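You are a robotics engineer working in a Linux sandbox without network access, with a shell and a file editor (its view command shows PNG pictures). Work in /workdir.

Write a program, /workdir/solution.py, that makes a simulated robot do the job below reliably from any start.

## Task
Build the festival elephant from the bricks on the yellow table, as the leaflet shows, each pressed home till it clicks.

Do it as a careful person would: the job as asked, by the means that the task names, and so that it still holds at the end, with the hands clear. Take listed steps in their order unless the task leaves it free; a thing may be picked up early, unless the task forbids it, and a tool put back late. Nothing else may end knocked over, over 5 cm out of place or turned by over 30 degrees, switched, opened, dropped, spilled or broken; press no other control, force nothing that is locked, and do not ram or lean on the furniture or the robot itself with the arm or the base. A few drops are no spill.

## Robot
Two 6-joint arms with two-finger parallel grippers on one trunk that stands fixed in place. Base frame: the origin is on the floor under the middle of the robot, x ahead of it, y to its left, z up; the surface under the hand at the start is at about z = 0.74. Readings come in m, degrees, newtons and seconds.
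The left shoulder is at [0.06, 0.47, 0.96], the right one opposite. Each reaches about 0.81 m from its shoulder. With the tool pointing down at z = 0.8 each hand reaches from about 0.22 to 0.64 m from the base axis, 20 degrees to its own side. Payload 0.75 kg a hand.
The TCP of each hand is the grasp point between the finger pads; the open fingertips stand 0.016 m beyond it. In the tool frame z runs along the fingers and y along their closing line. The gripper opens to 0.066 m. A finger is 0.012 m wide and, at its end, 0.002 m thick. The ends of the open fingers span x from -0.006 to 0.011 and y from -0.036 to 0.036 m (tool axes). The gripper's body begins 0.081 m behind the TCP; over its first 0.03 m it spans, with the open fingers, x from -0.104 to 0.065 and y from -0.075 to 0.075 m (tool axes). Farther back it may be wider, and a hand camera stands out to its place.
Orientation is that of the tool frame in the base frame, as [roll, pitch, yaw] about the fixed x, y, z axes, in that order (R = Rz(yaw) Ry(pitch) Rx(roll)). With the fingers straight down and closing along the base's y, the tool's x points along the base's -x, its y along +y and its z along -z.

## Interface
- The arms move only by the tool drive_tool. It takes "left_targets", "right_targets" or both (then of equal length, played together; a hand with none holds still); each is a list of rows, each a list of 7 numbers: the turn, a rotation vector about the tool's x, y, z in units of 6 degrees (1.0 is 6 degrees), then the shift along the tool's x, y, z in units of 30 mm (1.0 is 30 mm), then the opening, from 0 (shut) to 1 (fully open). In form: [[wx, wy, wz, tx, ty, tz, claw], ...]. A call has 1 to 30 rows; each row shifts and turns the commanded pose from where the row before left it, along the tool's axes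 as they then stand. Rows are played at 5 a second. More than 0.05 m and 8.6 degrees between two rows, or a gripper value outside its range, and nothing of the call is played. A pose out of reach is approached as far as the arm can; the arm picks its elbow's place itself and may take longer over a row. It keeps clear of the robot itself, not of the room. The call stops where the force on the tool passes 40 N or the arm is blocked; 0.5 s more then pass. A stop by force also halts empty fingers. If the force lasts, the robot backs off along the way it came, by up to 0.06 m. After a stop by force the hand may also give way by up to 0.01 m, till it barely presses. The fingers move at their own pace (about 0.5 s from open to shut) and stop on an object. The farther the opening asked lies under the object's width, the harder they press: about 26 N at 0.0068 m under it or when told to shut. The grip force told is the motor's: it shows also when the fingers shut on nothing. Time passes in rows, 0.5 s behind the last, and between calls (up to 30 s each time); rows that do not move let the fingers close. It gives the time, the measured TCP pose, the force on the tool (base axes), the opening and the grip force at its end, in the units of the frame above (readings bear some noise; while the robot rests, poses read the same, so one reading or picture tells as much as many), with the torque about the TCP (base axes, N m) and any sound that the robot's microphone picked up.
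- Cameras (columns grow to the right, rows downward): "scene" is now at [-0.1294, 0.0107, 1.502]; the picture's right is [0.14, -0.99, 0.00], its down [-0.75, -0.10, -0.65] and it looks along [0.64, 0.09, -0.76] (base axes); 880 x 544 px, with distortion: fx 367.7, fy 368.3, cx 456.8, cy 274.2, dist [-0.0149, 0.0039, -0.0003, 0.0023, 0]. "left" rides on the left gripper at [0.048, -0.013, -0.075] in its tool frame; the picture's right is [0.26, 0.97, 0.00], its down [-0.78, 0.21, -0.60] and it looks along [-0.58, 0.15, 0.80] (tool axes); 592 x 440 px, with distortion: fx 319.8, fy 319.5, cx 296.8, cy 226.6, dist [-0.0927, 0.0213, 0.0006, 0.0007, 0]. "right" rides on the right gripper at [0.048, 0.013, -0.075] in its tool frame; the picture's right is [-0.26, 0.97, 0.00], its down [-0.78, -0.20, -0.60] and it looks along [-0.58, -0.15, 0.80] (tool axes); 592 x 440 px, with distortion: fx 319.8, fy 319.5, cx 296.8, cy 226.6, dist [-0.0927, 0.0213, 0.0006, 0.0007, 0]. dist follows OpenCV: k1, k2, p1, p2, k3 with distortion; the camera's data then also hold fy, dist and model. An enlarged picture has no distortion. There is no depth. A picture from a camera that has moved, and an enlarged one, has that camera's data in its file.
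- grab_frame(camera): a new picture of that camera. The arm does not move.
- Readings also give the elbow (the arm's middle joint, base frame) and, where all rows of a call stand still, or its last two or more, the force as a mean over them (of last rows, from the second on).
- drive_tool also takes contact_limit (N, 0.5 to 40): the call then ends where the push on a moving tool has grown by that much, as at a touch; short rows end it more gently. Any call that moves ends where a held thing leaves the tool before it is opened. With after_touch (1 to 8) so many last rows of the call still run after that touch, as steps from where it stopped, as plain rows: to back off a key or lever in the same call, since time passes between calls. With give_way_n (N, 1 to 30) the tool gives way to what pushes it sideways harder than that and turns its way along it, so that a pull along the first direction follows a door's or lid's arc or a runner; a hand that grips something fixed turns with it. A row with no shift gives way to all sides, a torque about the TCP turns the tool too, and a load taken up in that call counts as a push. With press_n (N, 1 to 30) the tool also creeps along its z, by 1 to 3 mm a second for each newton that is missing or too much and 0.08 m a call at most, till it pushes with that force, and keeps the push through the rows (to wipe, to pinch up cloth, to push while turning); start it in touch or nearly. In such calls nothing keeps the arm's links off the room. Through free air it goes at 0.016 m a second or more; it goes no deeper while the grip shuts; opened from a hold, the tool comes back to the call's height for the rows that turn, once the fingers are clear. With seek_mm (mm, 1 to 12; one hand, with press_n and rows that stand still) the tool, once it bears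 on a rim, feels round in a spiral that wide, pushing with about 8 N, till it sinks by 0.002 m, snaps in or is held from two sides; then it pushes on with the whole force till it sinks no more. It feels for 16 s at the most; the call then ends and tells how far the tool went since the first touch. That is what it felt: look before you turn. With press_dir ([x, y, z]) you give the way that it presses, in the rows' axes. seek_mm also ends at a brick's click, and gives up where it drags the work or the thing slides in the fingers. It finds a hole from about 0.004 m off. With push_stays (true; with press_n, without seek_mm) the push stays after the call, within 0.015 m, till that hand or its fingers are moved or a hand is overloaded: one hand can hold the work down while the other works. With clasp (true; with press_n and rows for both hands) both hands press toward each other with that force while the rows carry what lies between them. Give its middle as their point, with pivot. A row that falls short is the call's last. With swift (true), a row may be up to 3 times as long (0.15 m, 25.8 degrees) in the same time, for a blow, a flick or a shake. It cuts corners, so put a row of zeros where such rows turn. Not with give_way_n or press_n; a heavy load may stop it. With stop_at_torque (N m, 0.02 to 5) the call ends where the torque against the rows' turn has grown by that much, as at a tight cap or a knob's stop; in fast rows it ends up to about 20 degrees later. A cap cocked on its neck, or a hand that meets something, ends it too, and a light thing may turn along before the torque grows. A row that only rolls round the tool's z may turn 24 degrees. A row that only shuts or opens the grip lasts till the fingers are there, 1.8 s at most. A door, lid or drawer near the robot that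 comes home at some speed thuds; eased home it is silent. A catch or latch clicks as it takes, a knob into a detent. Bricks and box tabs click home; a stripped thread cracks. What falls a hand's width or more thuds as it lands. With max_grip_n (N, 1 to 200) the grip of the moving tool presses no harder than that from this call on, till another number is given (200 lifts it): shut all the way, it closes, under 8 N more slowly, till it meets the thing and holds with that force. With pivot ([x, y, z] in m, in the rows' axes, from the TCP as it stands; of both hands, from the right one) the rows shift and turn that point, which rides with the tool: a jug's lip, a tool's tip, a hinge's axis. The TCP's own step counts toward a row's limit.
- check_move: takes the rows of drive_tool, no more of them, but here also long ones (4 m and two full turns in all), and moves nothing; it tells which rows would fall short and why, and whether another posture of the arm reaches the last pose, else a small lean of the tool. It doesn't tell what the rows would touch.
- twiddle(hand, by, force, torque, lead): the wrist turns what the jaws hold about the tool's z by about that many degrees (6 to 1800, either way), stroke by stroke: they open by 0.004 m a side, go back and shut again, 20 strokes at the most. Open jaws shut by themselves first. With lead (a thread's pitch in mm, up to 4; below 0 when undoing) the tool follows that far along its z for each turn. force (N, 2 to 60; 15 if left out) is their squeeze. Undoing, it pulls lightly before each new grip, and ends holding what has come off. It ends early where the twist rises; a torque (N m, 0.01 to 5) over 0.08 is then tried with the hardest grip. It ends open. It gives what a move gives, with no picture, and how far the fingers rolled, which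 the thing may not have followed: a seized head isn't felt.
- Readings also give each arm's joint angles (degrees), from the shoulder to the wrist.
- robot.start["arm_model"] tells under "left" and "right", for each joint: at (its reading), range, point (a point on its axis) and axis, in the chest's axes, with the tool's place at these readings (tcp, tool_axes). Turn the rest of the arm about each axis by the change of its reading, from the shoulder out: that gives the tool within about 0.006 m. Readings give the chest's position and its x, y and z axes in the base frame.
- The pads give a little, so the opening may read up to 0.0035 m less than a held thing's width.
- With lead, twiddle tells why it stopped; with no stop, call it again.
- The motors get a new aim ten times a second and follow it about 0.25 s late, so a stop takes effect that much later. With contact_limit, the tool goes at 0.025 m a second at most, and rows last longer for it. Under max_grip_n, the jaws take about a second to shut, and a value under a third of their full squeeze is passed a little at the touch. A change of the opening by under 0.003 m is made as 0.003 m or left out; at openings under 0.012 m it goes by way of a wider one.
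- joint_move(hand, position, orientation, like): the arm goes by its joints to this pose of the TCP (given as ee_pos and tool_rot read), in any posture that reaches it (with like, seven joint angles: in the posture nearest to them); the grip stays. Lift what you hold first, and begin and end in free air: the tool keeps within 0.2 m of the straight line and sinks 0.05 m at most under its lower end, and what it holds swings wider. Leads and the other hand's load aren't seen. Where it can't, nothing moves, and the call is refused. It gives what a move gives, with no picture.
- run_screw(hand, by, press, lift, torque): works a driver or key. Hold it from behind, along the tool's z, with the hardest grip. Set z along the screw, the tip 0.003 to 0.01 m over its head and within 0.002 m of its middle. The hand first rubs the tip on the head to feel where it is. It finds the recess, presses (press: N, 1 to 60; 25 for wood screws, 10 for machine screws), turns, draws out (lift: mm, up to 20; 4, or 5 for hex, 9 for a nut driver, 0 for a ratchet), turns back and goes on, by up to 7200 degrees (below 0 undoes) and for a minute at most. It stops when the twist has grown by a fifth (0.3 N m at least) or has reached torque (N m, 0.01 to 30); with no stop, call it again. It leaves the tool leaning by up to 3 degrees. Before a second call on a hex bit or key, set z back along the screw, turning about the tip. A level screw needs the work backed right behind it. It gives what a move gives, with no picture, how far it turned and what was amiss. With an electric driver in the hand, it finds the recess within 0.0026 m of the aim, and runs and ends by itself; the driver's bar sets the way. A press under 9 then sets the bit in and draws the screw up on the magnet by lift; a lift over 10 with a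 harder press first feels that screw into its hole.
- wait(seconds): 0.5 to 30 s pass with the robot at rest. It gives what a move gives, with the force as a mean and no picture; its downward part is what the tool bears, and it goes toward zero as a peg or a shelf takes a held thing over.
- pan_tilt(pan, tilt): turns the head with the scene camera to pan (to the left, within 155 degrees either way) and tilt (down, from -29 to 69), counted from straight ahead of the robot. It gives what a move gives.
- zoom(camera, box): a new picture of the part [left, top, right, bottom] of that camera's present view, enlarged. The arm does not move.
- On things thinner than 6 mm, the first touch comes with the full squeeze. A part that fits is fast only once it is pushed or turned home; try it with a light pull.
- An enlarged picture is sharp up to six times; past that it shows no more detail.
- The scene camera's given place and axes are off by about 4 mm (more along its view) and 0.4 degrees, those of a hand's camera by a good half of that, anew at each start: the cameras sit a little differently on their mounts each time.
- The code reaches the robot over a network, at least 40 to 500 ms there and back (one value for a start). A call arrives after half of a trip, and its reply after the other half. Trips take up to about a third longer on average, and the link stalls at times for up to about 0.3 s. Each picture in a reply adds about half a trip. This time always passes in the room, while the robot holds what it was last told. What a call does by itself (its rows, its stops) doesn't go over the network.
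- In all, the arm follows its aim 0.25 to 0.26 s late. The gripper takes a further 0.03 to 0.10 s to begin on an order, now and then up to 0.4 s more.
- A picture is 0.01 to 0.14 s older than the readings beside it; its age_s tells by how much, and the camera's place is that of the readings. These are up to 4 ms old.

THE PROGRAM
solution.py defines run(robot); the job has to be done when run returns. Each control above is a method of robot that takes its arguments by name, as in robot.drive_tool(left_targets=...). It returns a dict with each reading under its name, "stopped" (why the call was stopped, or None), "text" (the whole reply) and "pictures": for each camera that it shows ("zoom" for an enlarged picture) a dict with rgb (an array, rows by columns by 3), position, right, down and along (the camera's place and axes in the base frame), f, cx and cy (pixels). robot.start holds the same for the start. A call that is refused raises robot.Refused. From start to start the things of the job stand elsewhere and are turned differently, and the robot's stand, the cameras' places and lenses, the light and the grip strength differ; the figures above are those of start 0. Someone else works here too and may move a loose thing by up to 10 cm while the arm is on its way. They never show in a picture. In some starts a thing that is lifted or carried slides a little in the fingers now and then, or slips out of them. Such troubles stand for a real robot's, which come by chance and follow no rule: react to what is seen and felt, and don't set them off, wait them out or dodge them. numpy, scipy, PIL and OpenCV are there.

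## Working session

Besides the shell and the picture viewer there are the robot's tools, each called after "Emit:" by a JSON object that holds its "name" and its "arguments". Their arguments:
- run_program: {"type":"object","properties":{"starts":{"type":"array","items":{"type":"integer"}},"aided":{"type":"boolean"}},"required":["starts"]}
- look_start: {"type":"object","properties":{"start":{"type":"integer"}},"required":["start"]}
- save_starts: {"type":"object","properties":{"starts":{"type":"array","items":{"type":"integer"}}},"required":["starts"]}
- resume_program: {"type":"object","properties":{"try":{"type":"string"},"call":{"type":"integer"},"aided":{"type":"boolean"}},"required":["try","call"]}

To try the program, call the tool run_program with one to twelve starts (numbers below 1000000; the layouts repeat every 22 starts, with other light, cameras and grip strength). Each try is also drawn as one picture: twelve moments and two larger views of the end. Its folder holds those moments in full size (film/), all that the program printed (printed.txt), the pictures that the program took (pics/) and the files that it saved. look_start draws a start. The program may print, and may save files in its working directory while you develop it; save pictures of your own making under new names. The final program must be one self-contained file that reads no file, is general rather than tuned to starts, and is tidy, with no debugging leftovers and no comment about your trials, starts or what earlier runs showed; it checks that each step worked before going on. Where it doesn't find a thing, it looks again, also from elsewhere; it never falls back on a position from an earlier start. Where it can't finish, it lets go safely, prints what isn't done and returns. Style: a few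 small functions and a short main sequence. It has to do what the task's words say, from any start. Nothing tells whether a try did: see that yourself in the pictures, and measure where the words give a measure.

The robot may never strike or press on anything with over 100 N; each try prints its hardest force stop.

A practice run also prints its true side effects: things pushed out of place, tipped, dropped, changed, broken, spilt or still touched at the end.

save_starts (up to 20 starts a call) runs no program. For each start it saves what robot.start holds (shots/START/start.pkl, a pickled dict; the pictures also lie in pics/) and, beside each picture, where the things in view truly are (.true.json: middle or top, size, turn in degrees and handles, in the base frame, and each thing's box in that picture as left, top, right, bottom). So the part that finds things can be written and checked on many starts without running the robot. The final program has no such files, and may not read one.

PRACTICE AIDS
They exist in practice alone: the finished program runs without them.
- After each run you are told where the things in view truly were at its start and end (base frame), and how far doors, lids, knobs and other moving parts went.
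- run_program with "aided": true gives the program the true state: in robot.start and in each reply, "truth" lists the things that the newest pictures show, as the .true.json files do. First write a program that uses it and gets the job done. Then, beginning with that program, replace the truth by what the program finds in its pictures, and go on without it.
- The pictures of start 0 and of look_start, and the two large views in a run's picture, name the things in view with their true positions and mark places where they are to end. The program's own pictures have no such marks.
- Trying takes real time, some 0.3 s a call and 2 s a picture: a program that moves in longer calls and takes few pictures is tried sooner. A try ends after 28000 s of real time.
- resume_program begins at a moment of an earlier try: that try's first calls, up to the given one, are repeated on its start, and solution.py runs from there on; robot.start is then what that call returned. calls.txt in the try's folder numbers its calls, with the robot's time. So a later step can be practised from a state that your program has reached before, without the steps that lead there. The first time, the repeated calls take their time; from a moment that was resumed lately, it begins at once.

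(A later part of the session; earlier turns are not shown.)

```bash
cd /workdir && ls; cat build.sh; wc -l solution.py dev/{head,see,survey,arms,plan,act,dbg2}.py; cat summ.py
```

```text
build.sh
dev
mk.sh
mont.py
pics
res.py
runs
shots
solution.py
start0
summ.py
#!/bin/bash
cd /workdir/dev
if [ "$1" = final ]; then cat head.py see.py survey.py arms.py plan.py act.py | grep -v '#DBG$' > ../solution.py
else cat head.py dbg2.py see.py survey.py arms.py plan.py act.py $1 > ../solution.py; fi
python -c "import ast;ast.parse(open('/workdir/solution.py').read())"
  1486 solution.py
   195 dev/head.py
   224 dev/see.py
   221 dev/survey.py
   233 dev/arms.py
   174 dev/plan.py
   417 dev/act.py
    22 dev/dbg2.py
  2972 total
import sys,re,glob
for f in [g for r in sys.argv[1:] for g in sorted(glob.glob(f'/workdir/runs/{r}*/log.txt'))]:
    print('==',f.split('/')[3]); out=[]
    for l in open(f):
        m=re.match(r'\[(\d+) (\d+)s\] (.*)',l.rstrip())
        if not m: continue
        t=m.group(3)
        if t.startswith('!!'): out.append('\n   '+m.group(1)+' '+t[:130])
        elif t.startswith(('PUT','RELAY','PLATE','TUG','TIP','FALLEN','NUDGE','THUMB','STRAY','SWEEP','PULL')): out.append('\n'+m.group(1)+' '+re.sub(r'\s+',' ',t).replace('grey ','').replace('0.','.').replace('[ ','[')[:70]+':')
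        elif t.startswith('SURVEY') and 'array' in t: out.append(' <unk'+re.sub(r'[^\d.,-]','',t.split('unknown')[1])+'>')
        elif t.startswith('sight'): out.append(' s'+t.split('(')[0].split()[-1][2:])
        elif t.startswith('  q '): out.append('.')
        elif t.startswith('lowered'): out.append('L')
        elif t.startswith('press'): out.append('p')
        elif t.startswith('JAM'): out.append('JAM')
        elif t.startswith('HEARD'): out.append('*' if 'click' in t else '<'+t+'>')
        elif t.startswith('gripped'): out.append(' G')
    print(''.join(out))
```

Emit:
{"name": "run_program", "arguments": {"starts": [0,1,2,4,5,6,7,8]}}

```text
start 0: the program ran to its end; ended at 764 s after 763 calls; force stops 0; side effects: none; picture: runs/036_start0/film.png
truly, at the start (base frame, m): green base plate middle [0.514, 0.045, 0.745], turned -89.0 degrees; grey two-by-two brick middle [0.622, 0.08, 0.752], turned -113.0 degrees; grey two-by-two brick middle [0.586, -0.113, 0.752], turned -100.0 degrees; grey two-by-six brick middle [0.628, 0.362, 0.752], turned 173.0 degrees; grey two-by-two sloped brick middle [0.605, 0.148, 0.752], turned -82.0 degrees; grey one-by-two brick middle [0.292, 0.201, 0.752], turned 121.0 degrees; red two-by-four brick middle [0.478, -0.149, 0.752], turned 122.0 degrees; grey two-by-four brick middle [0.468, -0.078, 0.752], turned -179.0 degrees; pink two-by-four brick middle [0.371, -0.058, 0.752], turned 122.0 degrees; grey two-by-two sloped brick middle [0.424, 0.414, 0.752], turned -21.0 degrees; blue two-by-two brick middle [0.394, 0.14, 0.752], turned 96.0 degrees; orange round brick middle [0.534, 0.211, 0.752], turned -37.0 degrees
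truly, at the end (base frame, m): green base plate middle [0.389, 0.181, 0.745], turned -89.0 degrees; grey two-by-two brick middle [0.39, 0.133, 0.758], turned -179.0 degrees; grey two-by-two brick middle [0.389, 0.197, 0.758], turned -179.0 degrees; grey two-by-six brick middle [0.39, 0.165, 0.777], turned 91.0 degrees; grey two-by-two sloped brick middle [0.388, 0.229, 0.816], turned 91.0 degrees; grey one-by-two brick middle [0.388, 0.237, 0.777], turned 1.0 degrees; red two-by-four brick middle [0.39, 0.149, 0.796], turned -89.0 degrees; grey two-by-four brick middle [0.389, 0.213, 0.797], turned -89.0 degrees; pink two-by-four brick middle [0.389, 0.197, 0.816], turned -179.0 degrees; grey two-by-two sloped brick middle [0.388, 0.245, 0.758], turned 91.0 degrees; blue two-by-two brick middle [0.39, 0.149, 0.816], turned 91.0 degrees; orange round brick middle [0.39, 0.149, 0.835], turned -89.0 degrees
Looking again: a thing seems to have moved
Looking again: a thing seems to have moved
Not done: the model does not look as the leaflet shows

start 1: the program ran to its end; ended at 574 s after 625 calls; force stops 0; side effects: none; picture: runs/036_start1/film.png
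truly, at the start (base frame, m): green base plate middle [0.501, -0.263, 0.745], turned -92.0 degrees; grey two-by-two brick middle [0.385, -0.093, 0.752], turned -126.0 degrees; grey two-by-two brick middle [0.394, -0.174, 0.752], turned -75.0 degrees; grey two-by-six brick middle [0.405, 0.195, 0.752], turned -104.0 degrees; grey two-by-two sloped brick middle [0.553, -0.109, 0.752], turned -134.0 degrees; grey one-by-two brick middle [0.475, -0.098, 0.752], turned -79.0 degrees; red two-by-four brick middle [0.638, -0.217, 0.752], turned -23.0 degrees; grey two-by-four brick middle [0.329, -0.171, 0.752], turned 98.0 degrees; pink two-by-four brick middle [0.627, -0.545, 0.752], turned -51.0 degrees; grey two-by-two sloped brick middle [0.419, 0.009, 0.752], turned -98.0 degrees; blue two-by-two brick middle [0.476, 0.056, 0.752], turned 91.0 degrees; orange round brick middle [0.563, -0.408, 0.752], turned 70.0 degrees
truly, at the end (base frame, m): green base plate middle [0.469, -0.303, 0.745], turned -93.0 degrees; grey two-by-two brick middle [0.467, -0.351, 0.758], turned -93.0 degrees; grey two-by-two brick middle [0.47, -0.287, 0.758], turned -3.0 degrees; grey two-by-six brick middle [0.469, -0.319, 0.777], turned -93.0 degrees; grey two-by-two sloped brick middle [0.471, -0.255, 0.816], turned 87.0 degrees; grey one-by-two brick middle [0.472, -0.247, 0.777], turned -3.0 degrees; red two-by-four brick middle [0.468, -0.335, 0.797], turned 87.0 degrees; grey two-by-four brick middle [0.471, -0.271, 0.797], turned 87.0 degrees; pink two-by-four brick middle [0.47, -0.287, 0.816], turned -3.0 degrees; grey two-by-two sloped brick middle [0.472, -0.239, 0.758], turned 87.0 degrees; blue two-by-two brick middle [0.467, -0.335, 0.816], turned 177.0 degrees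; orange round brick middle [0.467, -0.335, 0.835], turned 177.0 degrees
Not done: the model does not look as the leaflet shows

start 2: the program ran to its end; ended at 708 s after 827 calls; force stops 0; side effects: none; picture: runs/036_start2/film.png
truly, at the start (base frame, m): green base plate middle [0.439, -0.247, 0.745], turned -105.0 degrees; grey two-by-two brick middle [0.599, 0.141, 0.752], turned 63.0 degrees; grey two-by-two brick middle [0.577, -0.164, 0.752], turned -54.0 degrees; grey two-by-six brick middle [0.474, 0.311, 0.752], turned 111.0 degrees; grey two-by-two sloped brick middle [0.569, 0.246, 0.752], turned -70.0 degrees; grey one-by-two brick middle [0.359, 0.421, 0.752], turned -140.0 degrees; red two-by-four brick middle [0.497, -0.056, 0.752], turned -106.0 degrees; grey two-by-four brick middle [0.474, 0.073, 0.752], turned -173.0 degrees; pink two-by-four brick middle [0.347, 0.184, 0.752], turned -22.0 degrees; grey two-by-two sloped brick middle [0.389, 0.022, 0.752], turned -11.0 degrees; blue two-by-two brick middle [0.624, 0.255, 0.752], turned 79.0 degrees; orange round brick middle [0.548, 0.055, 0.752], turned -28.0 degrees
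truly, at the end (base frame, m): green base plate middle [0.437, -0.249, 0.745], turned -105.0 degrees; grey two-by-two brick middle [0.441, -0.233, 0.758], turned 75.0 degrees; grey two-by-two brick middle [0.424, -0.295, 0.758], turned -15.0 degrees; grey two-by-six brick middle [0.433, -0.264, 0.777], turned 75.0 degrees; grey two-by-two sloped brick middle [0.449, -0.203, 0.816], turned 75.0 degrees; grey one-by-two brick middle [0.452, -0.195, 0.777], turned 165.0 degrees; red two-by-four brick middle [0.428, -0.28, 0.797], turned -105.0 degrees; grey two-by-four brick middle [0.445, -0.218, 0.797], turned 75.0 degrees; pink two-by-four brick middle [0.441, -0.233, 0.816], turned 165.0 degrees; grey two-by-two sloped brick middle [0.454, -0.187, 0.758], turned 75.0 degrees; blue two-by-two brick middle [0.428, -0.28, 0.816], turned 75.0 degrees; orange round brick middle [0.428, -0.28, 0.835], turned -15.0 degrees
Looking again: a thing seems to have moved
Not done: the model does not look as the leaflet shows

start 4: the program ran to its end; ended at 818 s after 834 calls; force stops 0; side effects: none; picture: runs/036_start4/film.png
truly, at the start (base frame, m): green base plate middle [0.39, 0.274, 0.745], turned -79.0 degrees; grey two-by-two brick middle [0.592, 0.406, 0.752], turned -24.0 degrees; grey two-by-two brick middle [0.643, -0.058, 0.752], turned -68.0 degrees; grey two-by-six brick middle [0.609, 0.106, 0.752], turned 8.0 degrees; grey two-by-two sloped brick middle [0.513, 0.185, 0.752], turned 12.0 degrees; grey one-by-two brick middle [0.319, 0.417, 0.752], turned 169.0 degrees; red two-by-four brick middle [0.513, -0.08, 0.752], turned -154.0 degrees; grey two-by-four brick middle [0.427, 0.012, 0.752], turned -82.0 degrees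; pink two-by-four brick middle [0.487, 0.125, 0.752], turned 9.0 degrees; grey two-by-two sloped brick middle [0.553, 0.326, 0.752], turned 110.0 degrees; blue two-by-two brick middle [0.542, 0.254, 0.752], turned -47.0 degrees; orange round brick middle [0.212, -0.001, 0.752], turned -170.0 degrees
truly, at the end (base frame, m): green base plate middle [0.4, 0.265, 0.745], turned -78.0 degrees; grey two-by-two brick middle [0.41, 0.218, 0.758], turned -78.0 degrees; grey two-by-two brick middle [0.396, 0.28, 0.758], turned 12.0 degrees; grey two-by-six brick middle [0.403, 0.249, 0.777], turned -78.0 degrees; grey two-by-two sloped brick middle [0.39, 0.312, 0.816], turned 102.0 degrees; grey one-by-two brick middle [0.388, 0.319, 0.777], turned -168.0 degrees; red two-by-four brick middle [0.406, 0.233, 0.797], turned -78.0 degrees; grey two-by-four brick middle [0.393, 0.296, 0.797], turned -78.0 degrees; pink two-by-four brick middle [0.396, 0.28, 0.816], turned 12.0 degrees; grey two-by-two sloped brick middle [0.386, 0.327, 0.758], turned 102.0 degrees; blue two-by-two brick middle [0.406, 0.233, 0.816], turned -78.0 degrees; orange round brick middle [0.406, 0.233, 0.835], turned -168.0 degrees
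Looking again: the orange round is not to be seen
Looking again: the orange round is not to be seen
The elephant is built.

start 5: the program ran to its end; ended at 823 s after 798 calls; force stops 0; side effects: none; picture: runs/036_start5/film.png
truly, at the start (base frame, m): green base plate middle [0.357, 0.001, 0.745], turned -152.0 degrees; grey two-by-two brick middle [0.631, 0.225, 0.752], turned -145.0 degrees; grey two-by-two brick middle [0.493, -0.287, 0.752], turned 146.0 degrees; grey two-by-six brick middle [0.534, -0.077, 0.752], turned -100.0 degrees; grey two-by-two sloped brick middle [0.323, 0.247, 0.752], turned 49.0 degrees; grey one-by-two brick middle [0.514, 0.239, 0.752], turned 69.0 degrees; red two-by-four brick middle [0.438, -0.212, 0.752], turned 92.0 degrees; grey two-by-four brick middle [0.299, -0.183, 0.752], turned 170.0 degrees; pink two-by-four brick middle [0.64, -0.109, 0.752], turned -117.0 degrees; grey two-by-two sloped brick middle [0.563, 0.22, 0.752], turned -108.0 degrees; blue two-by-two brick middle [0.501, 0.084, 0.752], turned -22.0 degrees; orange round brick middle [0.555, -0.242, 0.752], turned -139.0 degrees
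truly, at the end (base frame, m): green base plate middle [0.354, 0.196, 0.745], turned -152.0 degrees; grey two-by-two brick middle [0.312, 0.174, 0.758], turned -62.0 degrees; grey two-by-six brick middle [0.34, 0.189, 0.777], turned 28.0 degrees; red two-by-four brick middle [0.326, 0.181, 0.796], turned -152.0 degrees; pink two-by-four brick middle [0.369, 0.204, 0.816], turned -62.0 degrees; grey two-by-two sloped brick middle [0.397, 0.219, 0.816], turned 28.0 degrees; blue two-by-two brick middle [0.326, 0.181, 0.816], turned 28.0 degrees; orange round brick middle [0.326, 0.181, 0.835], turned -62.0 degrees
Not done: the model does not look as the leaflet shows

start 6: the program ran to its end; ended at 999 s after 924 calls; force stops 0; side effects: none; picture: runs/036_start6/film.png
truly, at the start (base frame, m): green base plate middle [0.492, 0.069, 0.745], turned -167.0 degrees; grey two-by-two brick middle [0.487, 0.215, 0.752], turned -91.0 degrees; grey two-by-two brick middle [0.502, -0.122, 0.752], turned -159.0 degrees; grey two-by-six brick middle [0.633, 0.286, 0.752], turned -130.0 degrees; grey two-by-two sloped brick middle [0.675, 0.141, 0.752], turned -74.0 degrees; grey one-by-two brick middle [0.256, 0.178, 0.752], turned 8.0 degrees; red two-by-four brick middle [0.51, -0.218, 0.752], turned -109.0 degrees; grey two-by-four brick middle [0.668, -0.242, 0.752], turned 59.0 degrees; pink two-by-four brick middle [0.408, -0.255, 0.752], turned -104.0 degrees; grey two-by-two sloped brick middle [0.511, -0.046, 0.752], turned 163.0 degrees; blue two-by-two brick middle [0.315, -0.007, 0.752], turned 85.0 degrees; orange round brick middle [0.423, -0.118, 0.752], turned -173.0 degrees
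truly, at the end (base frame, m): green base plate middle [0.405, 0.19, 0.745], turned -166.0 degrees; grey two-by-two brick middle [0.358, 0.179, 0.758], turned 14.0 degrees; grey two-by-six brick middle [0.389, 0.186, 0.777], turned -166.0 degrees; grey two-by-two sloped brick middle [0.452, 0.201, 0.816], turned 14.0 degrees; red two-by-four brick middle [0.374, 0.182, 0.797], turned -166.0 degrees; pink two-by-four brick middle [0.42, 0.194, 0.816], turned 104.0 degrees; blue two-by-two brick middle [0.374, 0.182, 0.816], turned -166.0 degrees; orange round brick middle [0.374, 0.182, 0.835], turned 104.0 degrees
Looking again: the grey 2x2 is not where it was seen
Looking again: the left hand was stopped: stopped in row 8 (left hand): the held thing left the tool; the commanded pose is now the measured one
Not done: the model does not look as the leaflet shows

start 7: the program ran to its end; ended at 679 s after 792 calls; force stops 0; side effects: none; picture: runs/036_start7/film.png
truly, at the start (base frame, m): green base plate middle [0.485, -0.016, 0.745], turned -67.0 degrees; grey two-by-two brick middle [0.485, 0.11, 0.752], turned 175.0 degrees; grey two-by-two brick middle [0.41, -0.226, 0.752], turned -42.0 degrees; grey two-by-six brick middle [0.619, 0.281, 0.752], turned 151.0 degrees; grey two-by-two sloped brick middle [0.462, 0.428, 0.752], turned -180.0 degrees; grey one-by-two brick middle [0.465, 0.324, 0.752], turned -174.0 degrees; red two-by-four brick middle [0.338, 0.034, 0.752], turned -158.0 degrees; grey two-by-four brick middle [0.659, -0.088, 0.752], turned 174.0 degrees; pink two-by-four brick middle [0.353, 0.142, 0.752], turned 70.0 degrees; grey two-by-two sloped brick middle [0.643, 0.126, 0.752], turned 71.0 degrees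; blue two-by-two brick middle [0.323, 0.29, 0.752], turned 6.0 degrees; orange round brick middle [0.543, -0.2, 0.752], turned 171.0 degrees
truly, at the end (base frame, m): green base plate middle [0.415, 0.187, 0.745], turned -67.0 degrees; grey two-by-two brick middle [0.434, 0.143, 0.758], turned -157.0 degrees; grey two-by-two brick middle [0.409, 0.202, 0.758], turned 113.0 degrees; grey two-by-six brick middle [0.422, 0.173, 0.777], turned 113.0 degrees; grey two-by-two sloped brick middle [0.39, 0.246, 0.758], turned 113.0 degrees; grey one-by-two brick middle [0.394, 0.239, 0.777], turned -157.0 degrees; red two-by-four brick middle [0.428, 0.158, 0.797], turned 113.0 degrees; grey two-by-four brick middle [0.403, 0.217, 0.797], turned -67.0 degrees; pink two-by-four brick middle [0.409, 0.202, 0.816], turned -157.0 degrees; grey two-by-two sloped brick middle [0.397, 0.232, 0.816], turned 113.0 degrees; blue two-by-two brick middle [0.428, 0.158, 0.816], turned -67.0 degrees; orange round brick middle [0.428, 0.158, 0.835], turned -157.0 degrees
Looking again: the grey 2x6 is not where it was seen
Not done: the model does not look as the leaflet shows

start 8: the program ran to its end; ended at 714 s after 728 calls; force stops 0; side effects: none; picture: runs/036_start8/film.png
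truly, at the start (base frame, m): green base plate middle [0.481, 0.042, 0.745], turned 0.0 degrees; grey two-by-two brick middle [0.542, 0.472, 0.752], turned -136.0 degrees; grey two-by-two brick middle [0.563, -0.171, 0.752], turned 72.0 degrees; grey two-by-six brick middle [0.415, 0.319, 0.752], turned -123.0 degrees; grey two-by-two sloped brick middle [0.467, 0.172, 0.752], turned 115.0 degrees; grey one-by-two brick middle [0.558, 0.242, 0.752], turned -103.0 degrees; red two-by-four brick middle [0.389, -0.312, 0.752], turned -56.0 degrees; grey two-by-four brick middle [0.321, -0.152, 0.752], turned -19.0 degrees; pink two-by-four brick middle [0.448, -0.149, 0.752], turned -164.0 degrees; grey two-by-two sloped brick middle [0.535, 0.151, 0.752], turned 148.0 degrees; blue two-by-two brick middle [0.288, 0.24, 0.752], turned -34.0 degrees; orange round brick middle [0.622, -0.067, 0.752], turned -10.0 degrees
truly, at the end (base frame, m): green base plate middle [0.419, 0.179, 0.745], turned -2.0 degrees; grey two-by-two brick middle [0.403, 0.179, 0.758], turned 88.0 degrees; grey two-by-six brick middle [0.435, 0.178, 0.777], turned 178.0 degrees; grey two-by-two sloped brick middle [0.371, 0.18, 0.816], turned 178.0 degrees; grey one-by-two brick middle [0.363, 0.181, 0.777], turned -92.0 degrees; red two-by-four brick middle [0.451, 0.178, 0.796], turned 178.0 degrees; grey two-by-four brick middle [0.387, 0.18, 0.797], turned 178.0 degrees; pink two-by-four brick middle [0.403, 0.179, 0.816], turned -92.0 degrees; grey two-by-two sloped brick middle [0.355, 0.181, 0.758], turned 178.0 degrees; blue two-by-two brick middle [0.45, 0.178, 0.816], turned -2.0 degrees; orange round brick middle [0.45, 0.178, 0.835], turned -2.0 degrees
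Looking again: the grey slope is not where it was seen
The elephant is built.
```

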